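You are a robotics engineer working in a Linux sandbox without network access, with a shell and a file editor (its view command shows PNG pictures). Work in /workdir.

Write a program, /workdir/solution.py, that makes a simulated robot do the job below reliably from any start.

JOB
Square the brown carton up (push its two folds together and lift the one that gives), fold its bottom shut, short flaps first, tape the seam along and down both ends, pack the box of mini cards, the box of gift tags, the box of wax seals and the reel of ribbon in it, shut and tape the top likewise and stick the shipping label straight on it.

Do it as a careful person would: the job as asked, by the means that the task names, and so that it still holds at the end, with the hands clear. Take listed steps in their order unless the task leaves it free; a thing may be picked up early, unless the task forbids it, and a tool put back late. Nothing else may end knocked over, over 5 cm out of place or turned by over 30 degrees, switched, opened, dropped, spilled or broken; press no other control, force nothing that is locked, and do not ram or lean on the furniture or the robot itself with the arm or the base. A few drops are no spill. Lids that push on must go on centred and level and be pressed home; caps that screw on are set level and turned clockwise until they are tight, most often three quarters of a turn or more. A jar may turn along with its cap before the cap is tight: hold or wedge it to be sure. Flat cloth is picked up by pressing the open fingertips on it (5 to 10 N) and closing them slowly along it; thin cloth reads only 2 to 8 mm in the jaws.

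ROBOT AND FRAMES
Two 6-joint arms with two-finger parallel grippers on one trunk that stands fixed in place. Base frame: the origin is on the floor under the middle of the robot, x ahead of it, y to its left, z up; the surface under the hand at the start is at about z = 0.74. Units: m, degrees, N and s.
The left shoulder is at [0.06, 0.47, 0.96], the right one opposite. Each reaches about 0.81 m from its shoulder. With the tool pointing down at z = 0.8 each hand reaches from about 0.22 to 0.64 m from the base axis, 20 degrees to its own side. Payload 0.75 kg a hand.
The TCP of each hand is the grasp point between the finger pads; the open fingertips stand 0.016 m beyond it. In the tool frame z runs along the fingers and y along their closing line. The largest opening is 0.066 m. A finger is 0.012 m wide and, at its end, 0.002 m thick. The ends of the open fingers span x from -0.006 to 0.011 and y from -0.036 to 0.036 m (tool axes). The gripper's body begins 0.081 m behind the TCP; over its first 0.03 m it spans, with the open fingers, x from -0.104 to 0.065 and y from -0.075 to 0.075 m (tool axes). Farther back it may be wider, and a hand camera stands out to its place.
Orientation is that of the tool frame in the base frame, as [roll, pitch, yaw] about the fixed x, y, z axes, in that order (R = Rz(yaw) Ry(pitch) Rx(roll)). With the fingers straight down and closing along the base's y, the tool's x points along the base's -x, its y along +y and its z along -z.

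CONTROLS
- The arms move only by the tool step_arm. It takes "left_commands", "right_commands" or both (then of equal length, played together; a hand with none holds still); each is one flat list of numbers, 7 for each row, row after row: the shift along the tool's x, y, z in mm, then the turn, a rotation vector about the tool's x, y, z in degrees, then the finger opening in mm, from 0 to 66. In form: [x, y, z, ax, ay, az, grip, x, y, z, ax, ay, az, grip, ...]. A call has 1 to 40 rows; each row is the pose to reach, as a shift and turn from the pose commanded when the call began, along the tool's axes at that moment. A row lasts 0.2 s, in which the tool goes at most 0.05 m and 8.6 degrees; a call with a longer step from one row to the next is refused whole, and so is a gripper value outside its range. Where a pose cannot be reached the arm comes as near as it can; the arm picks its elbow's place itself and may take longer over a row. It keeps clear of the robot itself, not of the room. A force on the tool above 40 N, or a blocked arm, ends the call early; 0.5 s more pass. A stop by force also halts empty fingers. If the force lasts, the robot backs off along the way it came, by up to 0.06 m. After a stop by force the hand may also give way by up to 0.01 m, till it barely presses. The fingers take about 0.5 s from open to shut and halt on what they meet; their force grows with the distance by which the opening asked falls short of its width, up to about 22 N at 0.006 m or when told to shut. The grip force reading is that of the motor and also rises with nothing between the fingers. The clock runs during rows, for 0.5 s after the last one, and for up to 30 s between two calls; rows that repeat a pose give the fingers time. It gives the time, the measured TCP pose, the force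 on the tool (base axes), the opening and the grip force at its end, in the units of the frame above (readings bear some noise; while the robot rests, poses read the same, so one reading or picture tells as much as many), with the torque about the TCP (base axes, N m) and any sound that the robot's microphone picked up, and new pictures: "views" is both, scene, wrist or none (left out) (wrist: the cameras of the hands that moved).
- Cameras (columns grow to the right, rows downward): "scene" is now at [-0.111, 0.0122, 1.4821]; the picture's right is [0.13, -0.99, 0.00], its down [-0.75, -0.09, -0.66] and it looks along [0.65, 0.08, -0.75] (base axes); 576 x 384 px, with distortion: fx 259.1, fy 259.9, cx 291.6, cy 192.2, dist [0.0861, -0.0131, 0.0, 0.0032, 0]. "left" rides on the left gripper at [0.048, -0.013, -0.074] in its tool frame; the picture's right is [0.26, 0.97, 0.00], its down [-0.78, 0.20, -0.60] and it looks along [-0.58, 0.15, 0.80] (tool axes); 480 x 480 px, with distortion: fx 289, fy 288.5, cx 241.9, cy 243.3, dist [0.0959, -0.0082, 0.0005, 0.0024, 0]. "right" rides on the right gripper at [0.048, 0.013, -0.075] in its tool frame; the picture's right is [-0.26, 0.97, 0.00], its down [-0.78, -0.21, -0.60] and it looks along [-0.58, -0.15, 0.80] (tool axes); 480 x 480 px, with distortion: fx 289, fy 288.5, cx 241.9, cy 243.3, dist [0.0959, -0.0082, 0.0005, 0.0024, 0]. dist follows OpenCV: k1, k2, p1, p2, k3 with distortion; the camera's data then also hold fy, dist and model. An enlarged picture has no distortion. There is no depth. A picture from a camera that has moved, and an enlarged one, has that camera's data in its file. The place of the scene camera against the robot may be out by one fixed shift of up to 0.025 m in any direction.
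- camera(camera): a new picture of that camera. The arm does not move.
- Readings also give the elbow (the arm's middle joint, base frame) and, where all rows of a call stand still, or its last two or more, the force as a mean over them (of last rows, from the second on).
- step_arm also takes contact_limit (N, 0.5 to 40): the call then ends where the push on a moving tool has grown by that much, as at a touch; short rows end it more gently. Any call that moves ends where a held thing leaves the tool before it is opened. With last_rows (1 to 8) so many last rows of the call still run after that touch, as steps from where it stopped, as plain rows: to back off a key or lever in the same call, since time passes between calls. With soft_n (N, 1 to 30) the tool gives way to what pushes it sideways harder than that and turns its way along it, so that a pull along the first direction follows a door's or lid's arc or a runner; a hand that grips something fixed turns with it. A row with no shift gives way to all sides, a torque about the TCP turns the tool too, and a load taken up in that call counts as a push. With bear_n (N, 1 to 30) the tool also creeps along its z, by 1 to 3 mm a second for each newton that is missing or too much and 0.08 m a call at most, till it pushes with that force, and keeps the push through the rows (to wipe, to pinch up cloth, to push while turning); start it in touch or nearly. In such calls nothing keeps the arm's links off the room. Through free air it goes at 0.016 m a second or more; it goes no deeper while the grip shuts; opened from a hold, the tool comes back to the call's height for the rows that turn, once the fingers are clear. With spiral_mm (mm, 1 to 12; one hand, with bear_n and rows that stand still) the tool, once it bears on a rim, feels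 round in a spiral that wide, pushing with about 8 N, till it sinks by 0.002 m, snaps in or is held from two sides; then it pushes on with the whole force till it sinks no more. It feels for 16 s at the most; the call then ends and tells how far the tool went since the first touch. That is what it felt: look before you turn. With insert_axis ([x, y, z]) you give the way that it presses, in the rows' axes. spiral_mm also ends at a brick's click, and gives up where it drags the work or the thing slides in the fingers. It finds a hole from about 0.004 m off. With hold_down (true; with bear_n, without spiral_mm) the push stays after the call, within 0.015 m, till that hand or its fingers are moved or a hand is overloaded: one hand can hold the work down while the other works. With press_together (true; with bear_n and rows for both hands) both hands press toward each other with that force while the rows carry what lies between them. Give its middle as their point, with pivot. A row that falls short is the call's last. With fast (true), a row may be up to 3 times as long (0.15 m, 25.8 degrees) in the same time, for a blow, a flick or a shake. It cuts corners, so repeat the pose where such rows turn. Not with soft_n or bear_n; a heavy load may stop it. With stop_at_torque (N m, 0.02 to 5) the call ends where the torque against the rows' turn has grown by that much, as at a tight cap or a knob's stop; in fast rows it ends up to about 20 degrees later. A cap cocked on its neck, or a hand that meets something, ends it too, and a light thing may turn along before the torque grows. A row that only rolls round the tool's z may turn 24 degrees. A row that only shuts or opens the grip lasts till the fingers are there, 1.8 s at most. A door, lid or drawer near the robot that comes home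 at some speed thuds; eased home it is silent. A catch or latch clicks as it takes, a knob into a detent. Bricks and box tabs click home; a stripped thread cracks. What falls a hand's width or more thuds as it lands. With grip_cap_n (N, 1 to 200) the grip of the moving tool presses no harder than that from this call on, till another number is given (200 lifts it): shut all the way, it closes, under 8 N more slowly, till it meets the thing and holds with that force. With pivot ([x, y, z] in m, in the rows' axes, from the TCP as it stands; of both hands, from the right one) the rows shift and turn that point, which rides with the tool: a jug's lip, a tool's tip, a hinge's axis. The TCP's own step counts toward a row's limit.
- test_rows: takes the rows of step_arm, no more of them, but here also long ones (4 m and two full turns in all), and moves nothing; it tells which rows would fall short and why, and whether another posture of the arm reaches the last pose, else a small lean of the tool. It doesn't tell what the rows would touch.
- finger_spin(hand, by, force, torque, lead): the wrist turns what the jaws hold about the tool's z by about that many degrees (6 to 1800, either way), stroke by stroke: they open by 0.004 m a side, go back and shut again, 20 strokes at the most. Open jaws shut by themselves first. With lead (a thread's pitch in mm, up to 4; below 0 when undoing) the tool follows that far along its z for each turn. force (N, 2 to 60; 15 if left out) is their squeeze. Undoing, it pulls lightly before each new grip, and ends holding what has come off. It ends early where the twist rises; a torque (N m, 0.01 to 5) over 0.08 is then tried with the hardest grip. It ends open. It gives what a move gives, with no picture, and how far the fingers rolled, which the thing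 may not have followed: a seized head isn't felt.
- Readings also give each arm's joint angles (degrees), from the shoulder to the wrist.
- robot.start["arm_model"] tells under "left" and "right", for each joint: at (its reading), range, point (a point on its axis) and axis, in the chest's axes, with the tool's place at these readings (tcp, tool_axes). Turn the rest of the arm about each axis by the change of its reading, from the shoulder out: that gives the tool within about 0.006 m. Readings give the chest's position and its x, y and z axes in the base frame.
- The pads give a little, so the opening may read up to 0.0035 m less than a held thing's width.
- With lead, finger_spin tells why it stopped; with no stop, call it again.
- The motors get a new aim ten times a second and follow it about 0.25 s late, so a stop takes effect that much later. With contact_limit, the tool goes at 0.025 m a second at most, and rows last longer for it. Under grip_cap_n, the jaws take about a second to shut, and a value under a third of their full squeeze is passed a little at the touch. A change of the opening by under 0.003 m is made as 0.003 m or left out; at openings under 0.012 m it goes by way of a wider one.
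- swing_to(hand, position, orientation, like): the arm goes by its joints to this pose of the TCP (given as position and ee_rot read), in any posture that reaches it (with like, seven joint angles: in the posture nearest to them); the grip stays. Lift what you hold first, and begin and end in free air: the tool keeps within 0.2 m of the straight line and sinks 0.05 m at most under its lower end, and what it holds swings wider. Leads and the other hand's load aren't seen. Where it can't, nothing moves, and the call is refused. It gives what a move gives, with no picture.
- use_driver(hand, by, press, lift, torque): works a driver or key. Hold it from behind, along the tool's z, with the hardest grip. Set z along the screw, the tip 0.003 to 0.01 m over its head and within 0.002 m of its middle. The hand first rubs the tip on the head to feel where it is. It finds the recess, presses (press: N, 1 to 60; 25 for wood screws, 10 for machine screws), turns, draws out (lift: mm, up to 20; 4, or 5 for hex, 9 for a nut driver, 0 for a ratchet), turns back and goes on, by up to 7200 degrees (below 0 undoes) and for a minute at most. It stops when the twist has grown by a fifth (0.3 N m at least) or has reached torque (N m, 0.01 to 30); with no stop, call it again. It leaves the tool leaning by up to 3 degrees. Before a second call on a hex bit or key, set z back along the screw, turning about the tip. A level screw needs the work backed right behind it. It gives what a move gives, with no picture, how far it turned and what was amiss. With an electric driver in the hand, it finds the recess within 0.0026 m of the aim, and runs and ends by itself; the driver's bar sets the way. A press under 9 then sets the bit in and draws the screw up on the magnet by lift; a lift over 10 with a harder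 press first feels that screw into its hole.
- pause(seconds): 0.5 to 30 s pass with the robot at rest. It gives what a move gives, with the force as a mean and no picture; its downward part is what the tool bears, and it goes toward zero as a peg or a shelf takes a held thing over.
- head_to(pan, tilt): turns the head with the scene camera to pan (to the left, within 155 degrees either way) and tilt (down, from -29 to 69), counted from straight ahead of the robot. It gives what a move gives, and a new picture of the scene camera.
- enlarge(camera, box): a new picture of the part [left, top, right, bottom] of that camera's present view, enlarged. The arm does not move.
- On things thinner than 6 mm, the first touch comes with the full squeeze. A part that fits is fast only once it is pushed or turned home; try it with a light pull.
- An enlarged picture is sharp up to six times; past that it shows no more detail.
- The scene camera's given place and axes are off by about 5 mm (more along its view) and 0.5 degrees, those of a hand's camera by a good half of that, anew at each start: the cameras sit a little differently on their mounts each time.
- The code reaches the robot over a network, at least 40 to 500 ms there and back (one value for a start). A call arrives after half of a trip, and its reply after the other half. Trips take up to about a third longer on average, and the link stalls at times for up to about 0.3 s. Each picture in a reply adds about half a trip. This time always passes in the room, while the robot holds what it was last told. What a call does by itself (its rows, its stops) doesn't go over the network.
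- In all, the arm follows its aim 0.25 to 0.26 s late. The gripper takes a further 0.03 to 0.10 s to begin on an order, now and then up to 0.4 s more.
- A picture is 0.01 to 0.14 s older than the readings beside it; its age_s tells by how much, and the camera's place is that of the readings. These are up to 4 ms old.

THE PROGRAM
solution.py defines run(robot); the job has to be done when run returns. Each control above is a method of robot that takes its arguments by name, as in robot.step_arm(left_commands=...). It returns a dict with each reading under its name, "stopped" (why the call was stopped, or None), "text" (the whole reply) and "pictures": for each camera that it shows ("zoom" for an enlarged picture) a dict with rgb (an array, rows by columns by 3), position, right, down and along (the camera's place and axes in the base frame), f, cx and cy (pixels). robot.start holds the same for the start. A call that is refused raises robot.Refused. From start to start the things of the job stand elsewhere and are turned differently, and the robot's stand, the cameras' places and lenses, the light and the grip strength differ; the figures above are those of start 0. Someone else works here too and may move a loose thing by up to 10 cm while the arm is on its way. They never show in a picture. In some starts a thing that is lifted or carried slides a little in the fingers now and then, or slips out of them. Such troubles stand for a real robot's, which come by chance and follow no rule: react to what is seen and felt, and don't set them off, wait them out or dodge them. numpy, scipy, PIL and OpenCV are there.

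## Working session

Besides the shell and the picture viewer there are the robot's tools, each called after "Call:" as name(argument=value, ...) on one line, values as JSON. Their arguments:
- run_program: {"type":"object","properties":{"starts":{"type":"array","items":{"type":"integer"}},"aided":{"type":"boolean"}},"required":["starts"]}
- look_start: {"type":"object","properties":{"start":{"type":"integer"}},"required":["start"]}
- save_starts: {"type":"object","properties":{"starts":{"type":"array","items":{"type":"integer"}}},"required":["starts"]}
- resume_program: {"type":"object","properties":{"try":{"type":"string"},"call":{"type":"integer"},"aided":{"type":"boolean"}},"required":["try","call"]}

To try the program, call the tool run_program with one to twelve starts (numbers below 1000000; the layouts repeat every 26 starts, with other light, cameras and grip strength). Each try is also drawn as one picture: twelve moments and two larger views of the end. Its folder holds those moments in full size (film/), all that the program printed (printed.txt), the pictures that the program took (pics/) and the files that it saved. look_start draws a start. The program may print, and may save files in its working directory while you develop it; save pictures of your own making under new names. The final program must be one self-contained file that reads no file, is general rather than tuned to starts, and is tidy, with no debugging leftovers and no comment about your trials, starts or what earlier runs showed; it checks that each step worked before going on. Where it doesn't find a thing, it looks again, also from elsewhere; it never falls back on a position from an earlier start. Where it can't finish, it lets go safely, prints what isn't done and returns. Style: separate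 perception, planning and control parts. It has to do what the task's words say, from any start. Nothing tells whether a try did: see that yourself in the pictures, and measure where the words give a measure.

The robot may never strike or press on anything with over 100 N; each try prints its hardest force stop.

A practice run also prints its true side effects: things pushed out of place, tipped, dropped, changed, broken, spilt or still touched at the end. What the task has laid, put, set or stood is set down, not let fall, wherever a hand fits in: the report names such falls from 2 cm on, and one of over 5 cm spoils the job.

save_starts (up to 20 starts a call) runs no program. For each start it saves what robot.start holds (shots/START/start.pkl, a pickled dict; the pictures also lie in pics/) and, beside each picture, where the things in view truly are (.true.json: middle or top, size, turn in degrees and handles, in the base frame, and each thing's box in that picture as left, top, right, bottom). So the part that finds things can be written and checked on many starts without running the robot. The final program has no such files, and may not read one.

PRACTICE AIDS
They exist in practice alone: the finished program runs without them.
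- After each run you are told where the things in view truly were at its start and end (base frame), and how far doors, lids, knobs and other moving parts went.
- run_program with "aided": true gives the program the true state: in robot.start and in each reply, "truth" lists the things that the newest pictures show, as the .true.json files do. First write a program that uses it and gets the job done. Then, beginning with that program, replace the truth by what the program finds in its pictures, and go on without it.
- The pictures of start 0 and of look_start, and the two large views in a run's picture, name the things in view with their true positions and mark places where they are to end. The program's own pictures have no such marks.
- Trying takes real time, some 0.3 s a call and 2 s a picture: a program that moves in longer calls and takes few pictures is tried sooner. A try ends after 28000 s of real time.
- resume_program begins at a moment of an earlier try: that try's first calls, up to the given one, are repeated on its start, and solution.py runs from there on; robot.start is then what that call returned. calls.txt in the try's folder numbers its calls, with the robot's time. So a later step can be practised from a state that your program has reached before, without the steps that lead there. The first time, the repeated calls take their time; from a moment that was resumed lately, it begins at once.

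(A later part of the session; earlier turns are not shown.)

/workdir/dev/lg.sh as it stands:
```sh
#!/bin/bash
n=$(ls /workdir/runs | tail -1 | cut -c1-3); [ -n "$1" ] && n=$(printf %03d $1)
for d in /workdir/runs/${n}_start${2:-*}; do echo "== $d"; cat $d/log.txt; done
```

```bash
cd /workdir; dev/lg.sh; dev/mm.py 4 0.7 - L8
```

```text
== /workdir/runs/034_start16
P([ 0.4054 -0.1116  0.86  ] z[-0. -0. -1.] x[ 0.289 -0.957  0.   ]) 87.2
#158 t=219.5 pitch r p=[0.4032, -0.3461, 1.1421] err=[3.2, 3.9, -7.9] rerr=[-0.2, 0.1, 0.2] F=[-8.8, -6.5, -13.3] w=0.0217 gf=32.7 q=[40, -23, 114, -48, 58, -116]
P([-0.0938  0.012   0.0633] z[-0.62   0.    -0.784] x[-0.783 -0.064  0.619])
#162 t=226.1 hold l p=[0.4034, -0.1039, 0.9356] err=[0.5, -0.3, 20.7] rerr=[-1.4, -0.7, 0.4] F=[2.0, -0.8, 13.4] w=0.0655 gf=0.1 q=[56, 42, 58, 17, 40, -26]
#165 t=229.2 pre r p=[0.4639, -0.2691, 1.1213] err=[1.8, 0.9, -6.3] rerr=[-0.4, 0.4, -0.1] F=[3.8, 2.5, -9.0] w=0.0217 gf=32.5 q=[34, -10, 104, -28, 40, -152]
   carton [0.336, -0.129, 0.86] -73.0 90 Bb=84.4 bw=92.8 fb=84.8 lb=96.0 lw=87.2 rb=92.1 rw=87.2
   roller s,lat,h [-0.1467, -0.013, -0.0385] beta 2.6 side -2.1 []
#167 t=231.3 in -0.118 r p=[0.4538, -0.2388, 1.1273] err=[1.0, 0.6, -0.3] rerr=[0.1, -0.6, 0.2] F=[-9.4, -10.4, -10.3] w=0.0217 gf=32.8 q=[40, -9, 102, -33, 43, -145]
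   carton [0.336, -0.129, 0.86] -73.0 90 Bb=85.4 bw=92.8 fb=85.8 lb=96.0 lw=87.2 rb=92.1 rw=87.2
   roller s,lat,h [-0.1124, -0.0152, -0.0341] beta 2.2 side -2.8 []
#169 t=232.6 in -0.108 r p=[0.4531, -0.2317, 1.1282] err=[3.1, -1.9, 0.6] rerr=[-1.4, -1.1, 0.6] F=[-8.5, -12.5, -10.8] w=0.0217 gf=33.0 q=[41, -8, 101, -35, 44, -144]
   carton [0.336, -0.129, 0.86] -73.0 90 Bb=86.0 bw=92.8 fb=86.4 lb=96.0 lw=87.2 rb=92.1 rw=87.2
   roller s,lat,h [-0.1136, -0.016, -0.0347] beta 4.2 side -2.8 []
#171 t=233.9 in -0.098 r p=[0.4503, -0.2242, 1.1276] err=[3.2, -4.0, -0.0] rerr=[-2.2, -1.3, 0.8] F=[-7.6, -13.4, -11.1] w=0.0218 gf=33.4 q=[43, -8, 101, -37, 45, -143]
   carton [0.336, -0.129, 0.86] -73.0 90 Bb=86.5 bw=92.8 fb=86.9 lb=96.0 lw=87.2 rb=92.1 rw=87.2
   roller s,lat,h [-0.1143, -0.0152, -0.036] beta 6.2 side -2.8 []
#173 t=236.0 up r p=[0.4504, -0.2232, 1.1567] err=[3.3, -3.0, -0.9] rerr=[-2.0, -1.3, 0.3] F=[-8.7, -12.6, -12.9] w=0.0218 gf=33.1 q=[43, -7, 95, -34, 50, -146]
   carton [0.336, -0.129, 0.86] -73.0 90 Bb=87.2 bw=92.8 fb=87.7 lb=96.0 lw=87.2 rb=92.1 rw=87.2
   roller s,lat,h [-0.1129, -0.016, -0.0068] beta 6.0 side -2.9 []
  #174 step_arm stopped=None ['heard: rip']
#175 t=238.7 over r p=[0.4407, -0.199, 1.1751] err=[0.3, -0.8, 7.5] rerr=[0.0, -1.5, 0.3] F=[0.5, -1.4, 7.9] w=0.0217 gf=32.9 q=[47, -6, 90, -35, 54, -143]
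   carton [0.335, -0.129, 0.86] -73.0 90 Bb=90.1 bw=92.7 fb=90.5 lb=96.0 lw=87.3 rb=92.1 rw=87.3
   roller s,lat,h [-0.0759, -0.0144, 0.0118] beta 3.6 side -3.1 []
  #176 step_arm stopped=None ['heard: rip']
#178 t=243.5 along r p=[0.4322, -0.1588, 1.1698] err=[4.8, -3.7, 2.2] rerr=[-2.8, -2.1, 1.2] F=[-7.1, -16.1, -10.7] w=0.0219 gf=32.7 q=[53, -1, 85, -40, 58, -140]
   carton [0.319, -0.077, 0.86] -74.0 90 Bb=90.3 bw=92.7 fb=90.1 lb=96.0 lw=87.3 rb=92.1 rw=87.3
   roller s,lat,h [-0.0537, -0.0132, 0.004] beta 7.8 side -2.1 []
wall 65 s, sim 243.5
/workdir/runs/034_start16 8 (1612, 536)
```

View /workdir/out/m.png

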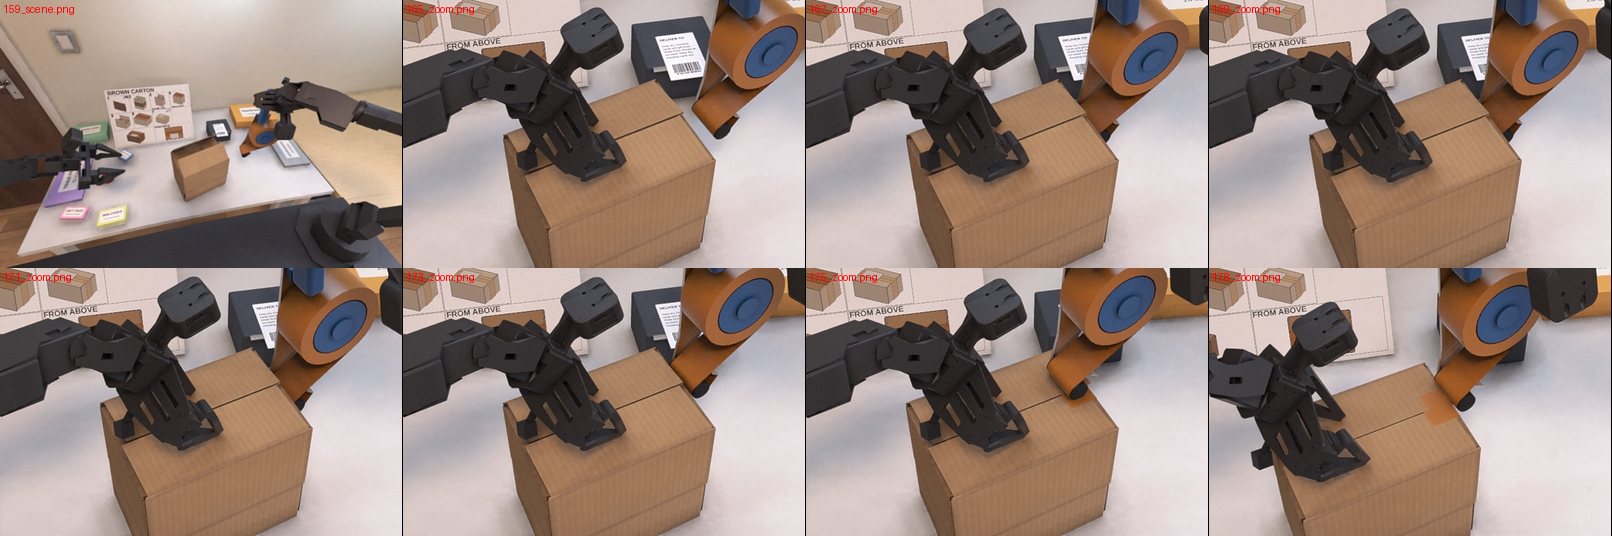

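```bash
cd /workdir; ls; ls exp dev; cat dev/base.py dev/motion.py
```

```text
__pycache__
dev
exp
out
pics
runs
shots
solution.py
start0
dev:
base.py
camera.py
dbg.py
geo.py
lg.sh
mk.sh
mm.py
montage.py
motion.py
tools.py

exp:
e1.py
e10.py
e11.py
e12.py
e13.py
e14.py
e15.py
e16.py
e17.py
e18.py
e19.py
e2.py
e20.py
e21.py
e22.py
e23.py
e24.py
e3.py
e4.py
e5.py
e6.py
e7.py
e8.py
e9.py
import numpy as np
import cv2
from scipy.spatial.transform import Rotation, Slerp

X, Y, Z = np.eye(3)


def vec(*a):
    return np.array(a, float)


def unit(v):
    v = np.asarray(v, float)
    return v / np.linalg.norm(v)


def rot(axis, degrees):
    return Rotation.from_rotvec(unit(axis) * np.radians(degrees)).as_matrix()


def rotvec(R):
    return np.degrees(Rotation.from_matrix(R).as_rotvec())


def from_rotvec(v):
    return Rotation.from_rotvec(np.radians(v)).as_matrix()


def wrap(a, period=360.0):
    return (a + period / 2) % period - period / 2


def heading(degrees):
    a = np.radians(degrees)
    return vec(np.cos(a), np.sin(a), 0)


def bearing(v):
    return np.degrees(np.arctan2(v[1], v[0]))


def tool_axes(z, x=None, y=None):
    """Tool orientation with the fingers along z and x (or y) as near as can be to the given way."""
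    z = unit(z)
    if x is not None:
        y = unit(np.cross(z, x))
    else:
        y = unit(y - z * (np.asarray(y) @ z))
    return np.column_stack([np.cross(y, z), y, z])


class Pose:
    def __init__(self, p, R=None):
        self.p = np.array(p, float)
        self.R = np.eye(3) if R is None else np.array(R, float)

    def __matmul__(self, other):
        if isinstance(other, Pose):
            return Pose(self.p + self.R @ other.p, self.R @ other.R)
        return self.p + np.asarray(other, float) @ self.R.T

    def inv(self):
        return Pose(-self.R.T @ self.p, self.R.T)

    def shifted(self, d):
        return Pose(self.p + d, self.R)

    def turned(self, axis, degrees, about=None):
        R = rot(axis, degrees)
        about = self.p if about is None else about
        return Pose(about + R @ (self.p - about), R @ self.R)

    def toward(self, other, s):
        return Pose(self.p + s * (other.p - self.p), self.R @ from_rotvec(s * rotvec(self.R.T @ other.R)))

    def __repr__(self):
        return 'P(%s z%s x%s)' % (np.round(self.p, 4), np.round(self.R[:, 2], 3), np.round(self.R[:, 0], 3))


SHOULDER = {'left': vec(0.06, 0.47, 0.9601), 'right': vec(0.06, -0.47, 0.9601)}
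SIGN = {'left': -1.0, 'right': 1.0}
UPPER, UPPER_BEND, FORE, HAND = 0.3059, 11.3, 0.30, 0.1997
LIMITS = np.array([[-175, 175], [-104, 70], [2, 178], [-175, 175], [-105, 126], [-175, 175]], float)


def chain(side, q):
    """Frames along the arm for joint angles q (the six that move): elbow, wrist and tool."""
    s = SIGN[side]
    R1 = rot(Z, s * q[0])
    elbow = SHOULDER[side] + R1 @ rot(Y, q[1] + UPPER_BEND) @ (UPPER * Z)
    R3 = R1 @ rot(Y, q[1] + q[2])
    wrist = elbow + R3 @ (FORE * Z)
    R6 = R3 @ rot(Z, s * q[3]) @ rot(Y, q[4]) @ rot(Z, s * q[5])
    return elbow, wrist, Pose(wrist + HAND * R6[:, 2], R6)


def solve(side, pose, flip=False):
    """Joint angles for a tool pose, or None when the wrist is out of reach."""
    s = SIGN[side]
    w = pose.p - HAND * pose.R[:, 2] - SHOULDER[side]
    r, d = np.hypot(w[0], w[1]), np.linalg.norm(w)
    if not abs(UPPER - FORE) < d < UPPER + FORE:
        return None
    lean = np.degrees(np.arctan2(r, w[2]) - np.arccos((UPPER ** 2 + d * d - FORE ** 2) / (2 * UPPER * d)))
    bend = 180 - np.degrees(np.arccos((UPPER ** 2 + FORE ** 2 - d * d) / (2 * UPPER * FORE)))
    q0, q1, q2 = s * bearing(w), lean - UPPER_BEND, bend + UPPER_BEND
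    M = (rot(Z, s * q0) @ rot(Y, q1 + q2)).T @ pose.R
    q4 = np.degrees(np.arccos(np.clip(M[2, 2], -1, 1)))
    q3, q5 = np.degrees(np.arctan2(M[1, 2], M[0, 2])), np.degrees(np.arctan2(M[2, 1], -M[2, 0]))
    if flip:
        q3, q4, q5 = wrap(q3 + 180), -q4, wrap(q5 + 180)
    return vec(q0, q1, q2, s * q3, q4, s * q5)
STRETCH = 0.598
class Arm:
    """Turns the pose that is wanted of one arm into the pose to command, allowing for its sag and friction."""

    def __init__(self, side, pose):
        self.side = side
        self.reset(pose)
        self.trim = Pose(np.zeros(3))

    def reset(self, pose):
        self.goal = self.sent = pose
        self.joints, self.drag = None, np.zeros(2)

    def aim(self, goal):
        pose = Pose(goal.p + self.trim.p, self.trim.R @ goal.R)
        w = pose.p - HAND * pose.R[:, 2] - SHOULDER[self.side]
        pose = pose.shifted(w * min(0.0, STRETCH / np.linalg.norm(w) - 1))
        q = solve(self.side, pose)
        if self.joints is not None:
            self.drag = np.clip(self.drag + (q - self.joints)[1:3] / 0.2, -1, 1)
        self.joints = q
        elbow, wrist, _ = chain(self.side, q)
        out = heading(SIGN[self.side] * q[0])
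        load = (5.3 * (elbow - SHOULDER[self.side]) + 7.3 * (0.38 * elbow + 0.62 * wrist - SHOULDER[self.side])
                + 7.4 * (wrist + 0.11 * pose.R[:, 2] - SHOULDER[self.side])) @ out
        lead = vec(0.55 + 0.07 * abs(load), 0.45) * self.drag - vec(0.085 * load, 0.05)
        return chain(self.side, q + vec(0, *lead, 0, 0, 0))[2]


class Rig:
    """The robot, with the wanted pose of each hand kept in the base frame."""

    def __init__(self, robot):
        self.robot = robot
        self.last = robot.start
        self.arm = {s: Arm(s, self.read(s)) for s in SHOULDER}
        self.grip = {s: 1000 * self.last[s + '_grip_width'] for s in SHOULDER}

    @property
    def cmd(self):
        return {s: a.goal for s, a in self.arm.items()}

    def read(self, side):
        R = Rotation.from_euler('xyz', self.last[side + '_ee_rot'], degrees=True).as_matrix()
        return Pose(self.last[side + '_position'], R)

    def joints(self, side):
        return np.delete(np.array(self.last[side + '_joint angles'], float), 2)

    def force(self, side):
        return np.array(self.last[side + '_force'], float)

    def width(self, side):
        return self.last[side + '_grip_width']

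    def call(self, name, **args):
        reply = getattr(self.robot, name)(**args)
        if 'left_position' in reply:
            self.last = reply
        return reply

    def swing(self, side, pose, like=None):
        arm = self.arm[side]
        arm.trim, arm.joints = Pose(np.zeros(3)), self.joints(side)
        sent = arm.aim(pose)
        like = solve(side, sent) if like is None else like
        reply = self.call('swing_to', hand=side, position=[float(v) for v in sent.p],
                          orientation=[float(v) for v in Rotation.from_matrix(sent.R).as_euler('xyz', degrees=True)],
                          like=[float(v) for v in np.insert(like, 2, 0.0)])
        arm.goal, arm.sent = pose, sent
        return reply

    def play(self, tracks, **options):
        """Sends rows: tracks maps a side to a list of (pose, opening), one for each row."""
        rows, sent = [], {s: self.arm[s].sent for s in tracks}
        for step in zip(*tracks.values()):
            aims = {s: self.arm[s].aim(pose) for s, (pose, _) in zip(tracks, step)}
            parts = int(max(max(np.linalg.norm(aims[s].p - sent[s].p) / 0.047,
                                np.linalg.norm(rotvec(aims[s].R @ sent[s].R.T)) / 8.2) for s in aims)) + 1
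            rows += [{s: (sent[s].toward(aims[s], k / parts), *row) for s, row in zip(tracks, step)}
                     for k in range(1, parts + 1)]
            sent = aims
        for i in range(0, len(rows), 40):
            args = {}
            for s in tracks:
                back, flat = self.arm[s].sent.inv(), []
                for pose, _, grip in (row[s] for row in rows[i:i + 40]):
                    d = back @ pose
                    flat += [*(1000 * d.p), *rotvec(d.R), np.clip(grip, 0, 66)]
                args[s + '_commands'] = [round(float(v), 3) for v in flat]
            reply = self.call('step_arm', **args, **options)
            for s, row in rows[i:i + 40][-1].items():
                self.arm[s].sent, self.arm[s].goal, self.grip[s] = row
            if 'out of reach' in reply['text']:
                raise RuntimeError('out of reach')
            if reply['stopped']:
                for s in tracks:
                    self.arm[s].reset(self.read(s))
                    self.arm[s].trim = Pose(np.zeros(3))
                break
        return reply

    def go(self, left=None, right=None, speed=0.15, spin=35.0, grip=None, rest=0, **options):
        """Moves one or both hands through way points, which are reached together."""
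        ways = {s: (w if isinstance(w, list) else [w]) for s, w in (('left', left), ('right', right)) if w is not None}
        grips = {s: (grip.get(s) if isinstance(grip, dict) else grip) for s in ways}
        grips = {s: self.grip[s] if g is None else g for s, g in grips.items()}
        legs = max(len(w) for w in ways.values())
        ways = {s: [self.arm[s].goal] + w + [w[-1]] * (legs - len(w)) for s, w in ways.items()}
        cost = [max(max(np.linalg.norm(w[i + 1].p - w[i].p) / (0.2 * speed),
                        np.linalg.norm(rotvec(w[i].R.T @ w[i + 1].R)) / (0.2 * spin), 1e-3) for w in ways.values())
                for i in range(legs)]
        if min(cost) > 0.999 or legs == 1:
            stops = np.concatenate([i + np.arange(1, np.ceil(c) + 1) / np.ceil(c) for i, c in enumerate(cost)])
        else:
            total = np.concatenate([[0], np.cumsum(cost)])
            stops = np.interp(np.linspace(0, total[-1], int(np.ceil(total[-1])) + 1)[1:], total, np.arange(legs + 1))
        stops = list(stops) + [legs] * rest
        tracks = {}
        for s, w in ways.items():
            at = [min(int(t), legs - 1) for t in stops]
            tracks[s] = [(w[i].toward(w[i + 1], t - i), grips[s]) for i, t in zip(at, stops)]
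        return self.play(tracks, **options)

    def settle(self, *sides):
        """In free air: takes what the hands still lack of their goals into the trim, and makes it up."""
        for s in sides:
            arm, now = self.arm[s], self.read(s)
            arm.trim = Pose(arm.trim.p + arm.goal.p - now.p, arm.goal.R @ now.R.T @ arm.trim.R)
        return self.play({s: [(self.arm[s].goal, self.grip[s])] for s in sides})

    def jaws(self, side, opening, **options):
        return self.play({side: [(self.arm[side].goal, opening)] * 2}, **options)
```

```bash
cd /workdir; cat dev/dbg.py dev/camera.py dev/mk.sh dev/lg.sh; cat exp/e24.py exp/e23.py
```

```text
import os, json, pickle, builtins, warnings, time, traceback
warnings.filterwarnings('ignore')
np.set_printoptions(precision=4,suppress=True,linewidth=200)
def print(*a,**k):
    with open('log.txt','a') as f: builtins.print(*a,file=f)
def truth_of(reply):
    return {t['name']: t for t in (reply.get('truth') or [])}
def f3(v): return np.round(np.asarray(v,float),4).tolist()
class DRig(Rig):
    """Rig with logging, and with its state saved at each call so that tries can be resumed."""
    def __init__(self, robot, resume=None):
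        super().__init__(robot)
        os.makedirs('pic',exist_ok=True); self.trace=[]; self.n=0; self.truth=truth_of(robot.start); self.mem={}; self.verbose=True
        if resume:
            run,call=resume
            st=pickle.load(open(f'/workdir/runs/{run}/state.pkl','rb'))[call]
            for s in st['cmd']:
                self.arm[s].reset(Pose(*st['cmd'][s]))
                if 'arm' in st:
                    a=st['arm'][s]; A=self.arm[s]; A.sent=Pose(*a[0]); A.trim=Pose(*a[1]); A.joints,A.drag=a[2:4]
            self.grip=st['grip']; self.n=call; self.mem=st['mem']
            self.truth={**st['truth'],**self.truth}
        self.states={}
        if resume: self.states={k:v for k,v in pickle.load(open(f'/workdir/runs/{run}/state.pkl','rb')).items() if k<=call}
    def snap(self):
        self.states[self.n]=pickle.loads(pickle.dumps(dict(cmd={s:(p.p,p.R) for s,p in self.cmd.items()},arm={s:((a.sent.p,a.sent.R),(a.trim.p,a.trim.R),a.joints,a.drag) for s,a in self.arm.items()},grip=dict(self.grip),truth=self.truth,mem=self.mem)))
    def dump(self):
        self.snap(); pickle.dump(self.states,open('state.pkl','wb')); pickle.dump(self.trace,open('trace.pkl','wb'))
        if self.trace: print('wall',round(self.trace[-1]['wall']-self.trace[0]['wall']),'s, sim',self.last['t'])
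    def call(self,name,**a):
        self.snap()
        r=super().call(name,**a); self.n+=1
        self.truth.update(truth_of(r))
        extra=[l for l in r['text'].split('\n') if not l.startswith(('left_','right_','chest','head pan','t:'))]
        extra=[l[:110] for l in extra if l!='taken' and 'joints allow' not in l and not l.startswith(('stops so far','stopped in'))]
        self.trace.append(dict(n=self.n,name=name,args=a,reply={k:v for k,v in r.items() if k!='pictures'},wall=time.time()))
        for c,p in (r.get('pictures') or {}).items():
            cv2.imwrite(f'pic/{self.n:03d}_{c}.png',p['rgb'][...,::-1]); self.trace[-1].setdefault('pics',{})[c]={k:v for k,v in p.items() if k!='rgb'}
        if r.get('truth'): self.last_truth=r
        if (extra and name!='enlarge') or r.get('stopped'): print(f'  #{self.n} {name} stopped={str(r.get("stopped"))[:90]} {extra}')
        return r
    def show(self,tag='',sides=('left','right')):
        for s in sides:
            m=self.read(s); c=self.cmd[s]
            print(f'#{self.n} t={self.last["t"]} {tag} {s[0]} p={f3(m.p)} err={np.round(1000*(m.p-c.p),1).tolist()} rerr={np.round(rotvec(m.R@c.R.T),1).tolist()} F={self.last[s+"_force"]} w={self.width(s)} gf={self.last[s+"_gripper_force"]} q={self.joints(s).round().astype(int).tolist()}')
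    def zoom(self,P,size,camera='scene'):
        if getattr(self,'scene',None) is None: self.scene=View(self.call('camera',camera='scene')['pictures']['scene'])
        v=self.scene
        c=v.project(P); h=size/np.linalg.norm(P-v.pose.p)*v.K[0,0]/2
        r=self.call('enlarge',camera='scene',box=[int(c[0]-1.5*h),int(c[1]-h),int(c[0]+1.5*h),int(c[1]+h)])
        return View(r['pictures']['zoom'])
    def head(self,pan,tilt):
        self.scene=View(self.call('head_to',pan=pan,tilt=tilt)['pictures']['scene']); return self.scene
    def cam(self,c): return View(self.call('camera',camera=c)['pictures'][c])
    def parts(self,tag=''):
        T=truth_of(self.last_truth) if hasattr(self,'last_truth') else self.truth
        c=T.get('brown carton',{})
        print(tag,'carton',c.get('centre'),c.get('yaw'),c.get('tilt'),' '.join(f"{''.join(w[0] for w in k[13:].split()[:2]).replace('bb','Bb').replace('bt','Bt')}={t['now']}" for k,t in sorted(T.items()) if 'now' in t and (t['now']>2 or t['now']<-2)))
def pm(side,p,pitch=90,az=None,roll=0):
    """pose with the fingers pitched down by pitch toward azimuth az (default: away from the shoulder); roll 0 has the hand camera underneath"""
    p=np.array(p,float)
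    if az is None: az=bearing(p-SHOULDER[side])
    return Pose(p,rot(Z,az)@rot(Y,90+pitch)@rot(Z,roll))

def experiment(fn,resume=None):
    def run(robot):
        g=DRig(robot,resume)
        try: fn(g)
        except Exception: print(traceback.format_exc())
        finally: g.dump()
    return run
def tipat(side,p,pitch,az,roll=0,tip=vec(0.0025,0,0.016)):
    P=pm(side,p,pitch,az,roll); return P.shifted(-P.R@tip)
def reach(g,side,P,n=2,**k):
    """go to P, then correct by the readings"""
    g.go(**{side:P},**k)
    for i in range(n): g.settle(side)
def gun_log(g,tag):
    t=g.truth['blue tape gun']; print(tag,'gun',t['centre'],t['yaw'],t['tilt'],t.get('handles'),'in tool',f3(g.read('right').inv()@t['centre']),f3(g.read('right').inv()@t['handles'][0]))
def gun_in_tool(g):
    t=g.truth['blue tape gun']; Ti=g.read('right').inv()
    c=Ti@t['centre']; h=Ti@t['handles'][0]-c
    z=unit(np.cross(-h,Y)); R=rot(z,-np.degrees(np.arctan2(0.019,0.0937))); x=R@unit(-h)
    return Pose(c,np.column_stack([x,np.cross(z,x),z]))
ROLLER=vec(0.1415,-0.0505,0.0)
def gun_pose(roller,m_az,beta):
    """gun pose with its roller there, running toward m_az, handle leaning forward by beta"""
    m=heading(m_az); b=np.radians(beta); x=-(Z*np.cos(b)+m*np.sin(b)); z=np.cross(Z,m)
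    R=np.column_stack([x,np.cross(z,x),z]); return Pose(roller-R@ROLLER,R)
def press_down(g,targets,over=0.014,keep=0.003):
    """targets: side->pose at the expected surface; returns side->pose (command) that rests lightly on it"""
    g.go(**{s:P.shifted(-over*Z) for s,P in targets.items()},speed=0.05,rest=1)
    dz={s:g.read(s).p[2]-P.p[2] for s,P in targets.items()}
    g.show('press',list(targets))
    g.go(**{s:P.shifted((dz[s]-keep)*Z) for s,P in targets.items()},speed=0.05)
    return {s:dz[s]-keep for s in dz}
def T3(g,name): return np.array(g.truth['brown carton'+name]['centre'])
def true_carton(g):
    """frame at the body's centre: x left->right wall, y toward the front wall, z toward the top"""
    T=truth_of(g.last_truth); c=T['brown carton']; F=np.array(c['centre'])
    ax=lambda n: unit(T['brown carton '+n]['axis']) if 'brown carton '+n in T else None
    ez=None
    for n,s in (('left wall',-1),('back wall',-1),('right wall',-1)):
        if ax(n) is not None: ez=s*ax(n); break
    ex=None
    for n,s in (('back bottom flap',1),('front bottom flap',-1),('back top flap',-1),('front top flap',1)):
        if ax(n) is not None: ex=s*ax(n); break
    if ex is None: ex=heading(c['yaw'])
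    ex=unit(ex-ez*(ex@ez)); ey=np.cross(ez,ex)
    w=[T['brown carton '+n]['now'] for n in ('left wall','right wall') if 'brown carton '+n in T] or [180-T['brown carton back wall']['now']]
    a=np.radians(w[0])
    return Pose(F-0.0715*np.sin(a)*ey+0.07*np.cos(a)*ex,np.column_stack([ex,ey,ez])),w[0]
TIP=vec(0.0025,0,0.016)
def hand(p,z,x=None,y=None):
    R=tool_axes(z,x=x,y=y); return Pose(p-R@TIP,R)
def check(side,poses,tag=''):
    for i,P in enumerate(poses):
        q=solve(side,P)
        if q is None or (q<LIMITS[:,0]).any() or (q>LIMITS[:,1]).any(): print('  !!',tag,side,i,P,None if q is None else q.round())
class View:
    """A picture with its camera."""

    def __init__(self, picture):
        self.rgb = np.asarray(picture['rgb'])
        axes = np.column_stack([picture['right'], picture['down'], picture['along']])
        self.pose = Pose(picture['position'], Rotation.from_matrix(axes).as_matrix())
        self.K = np.array([[picture['f'], 0, picture['cx']], [0, picture.get('fy', picture['f']), picture['cy']], [0, 0, 1]])
        self.dist = np.array(picture.get('dist', np.zeros(5)), float)

    def project(self, points):
        P = self.pose.inv() @ np.asarray(points, float)
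        depth = np.maximum(P[..., 2], 1e-4)
        x, y = P[..., 0] / depth, P[..., 1] / depth
        k1, k2, p1, p2, k3 = self.dist
        r2 = np.minimum(x * x + y * y, 4.0)
        gain = 1 + r2 * (k1 + r2 * (k2 + r2 * k3))
        u = x * gain + 2 * p1 * x * y + p2 * (r2 + 2 * x * x)
        v = y * gain + p1 * (r2 + 2 * y * y) + 2 * p2 * x * y
        return np.stack([self.K[0, 0] * u + self.K[0, 2], self.K[1, 1] * v + self.K[1, 2]], -1)

    def rays(self, pixels):
        px = np.asarray(pixels, float)
        xy = cv2.undistortPoints(px.reshape(-1, 1, 2), self.K, self.dist).reshape(-1, 2)
        d = np.column_stack([xy, np.ones(len(xy))]) @ self.pose.R.T
        return (d / np.linalg.norm(d, axis=1, keepdims=True)).reshape(px.shape[:-1] + (3,))

    def on_plane(self, pixels, point, normal=Z):
        d = self.rays(pixels)
        return self.pose.p + d * (((point - self.pose.p) @ normal) / (d @ normal))[..., None]

    def at_height(self, pixels, z):
        return self.on_plane(pixels, z * Z)
#!/bin/bash
# usage: mk.sh experiment.py
cd /workdir; cat dev/base.py dev/motion.py dev/camera.py dev/dbg.py "$@" > solution.py; python3 -m py_compile solution.py
#!/bin/bash
n=$(ls /workdir/runs | tail -1 | cut -c1-3); [ -n "$1" ] && n=$(printf %03d $1)
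for d in /workdir/runs/${n}_start${2:-*}; do echo "== $d"; cat $d/log.txt; done
def main(g):
    g.head(-12,42)
    C,w=true_carton(g); print(C,w); ex,ey,_=C.R.T; m=-ex; az=bearing(m)
    p=vec(0.40,-0.35,1.15)
    g.go(right=[pm('right',p,25,-10,-180),pm('right',p,2,-10,-180),pm('right',p,35,-10,-180)],spin=20); g.show('pitch',['right'])
    g.cam('scene'); GT=gun_in_tool(g); print(GT)
    top=C.p+0.053*Z
    L=lambda s,h: tipat('left',top+s*m+h*Z,50,az+180)
    g.go(left=[L(0.05,0.12),L(0.0,0.07)],grip=66); g.settle('left')
    g.go(left=L(0.0,-0.012),speed=0.05); g.show('hold',['left'])
    def look(tag,size=0.3):
        g.zoom(top+0.02*Z,size); g.show(tag,['right']); g.parts('  ')
        G=g.read('right')@gun_in_tool(g); r=G@ROLLER-top
        print('   roller s,lat,h',f3([r@m,r@ey,r[2]]),'beta',round(np.degrees(np.arcsin(-G.R[:,0]@m)),1),'side',round(np.degrees(np.arcsin(G.R[2,2])),1),[k for k in truth_of(g.last_truth) if 'tape' in k and 'gun' not in k])
    def T(s,h,beta=3): return gun_pose(top+s*m+h*Z,az,beta)@GT.inv()
    check('right',[T(-0.15,-0.04),T(0.11,0.012)])
    g.go(right=[T(-0.17,0.0),T(-0.15,-0.04)],speed=0.1); g.settle('right'); look('pre')
    for s in (-0.118,-0.108,-0.098): g.go(right=T(s,-0.04),speed=0.03); look(f'in {s}')
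    g.go(right=T(-0.098,-0.01),speed=0.03); look('up')
    g.go(right=[T(-0.097,0.006),T(-0.085,0.008),T(-0.075,0.0)],speed=0.03); look('over')
    g.go(left=L(0.075,-0.012),speed=0.05)
    g.go(right=T(-0.03,0.0),speed=0.03); look('along')
run=experiment(main,('033_start16',156))
def main(g):
    g.head(-15,42)
    C,w=true_carton(g); print(C,w); ex,ey,_=C.R.T
    t=g.truth['blue tape gun']; G=Pose(t['centre'],rot(Z,t['yaw']))
    P=pm('right',G@vec(-0.102,-0.019,0.0),75,t['yaw'])
    g.swing('right',P.shifted(0.2*Z))
    W=C.p*vec(1,1,0)+0.83*Z-0.103*ex
    L=lambda p,az=-80: tipat('left',p,25,az)
    g.go(left=[L(W-0.08*ex+0.16*Z),L(W-0.03*ex)],grip=66)
    g.go(left=L(vec(0.36,-0.01,0.83),-75),speed=0.06)
    g.go(left=[L(vec(0.35,0.06,0.85),-75),L(vec(0.33,0.15,1.0),-75)])
    g.go(right=P.shifted(0.05*Z),grip=44); g.settle('right')
    g.go(right=P,speed=0.05); g.show('down',['right'])
    g.jaws('right',0); g.show('shut',['right']); g.cam('right'); gun_log(g,'shut')
    gx=G.R[:,0]
    g.go(right=[P.shifted(dz*Z+dx*gx) for dz,dx in ((0.08,0.01),(0.16,0.05),(0.22,0.08),(0.30,0.08))],speed=0.08); g.show('up',['right'])
    def look(tag): g.zoom(g.read('right').p-0.08*Z,0.45); gun_log(g,tag); G=g.read('right')@gun_in_tool(g); print('   xg',f3(G.R[:,0]),'zg',f3(G.R[:,2]))
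    look('hang')
    p=vec(0.40,-0.33,1.13)
    g.go(right=pm('right',p,80,5)); 
    g.go(right=[pm('right',p,80,5,r) for r in (-60,-120,-175)],spin=40); g.show('rolled',['right']); look('rolled')
    for pitch in (55,30,45):
        g.go(right=pm('right',p,pitch,5,-180),spin=20); g.show('pitch',['right']); look(f'pitch{pitch}')
    g.cam('right'); g.cam('scene'); g.parts()
run=experiment(main,('032_start16',133))
```

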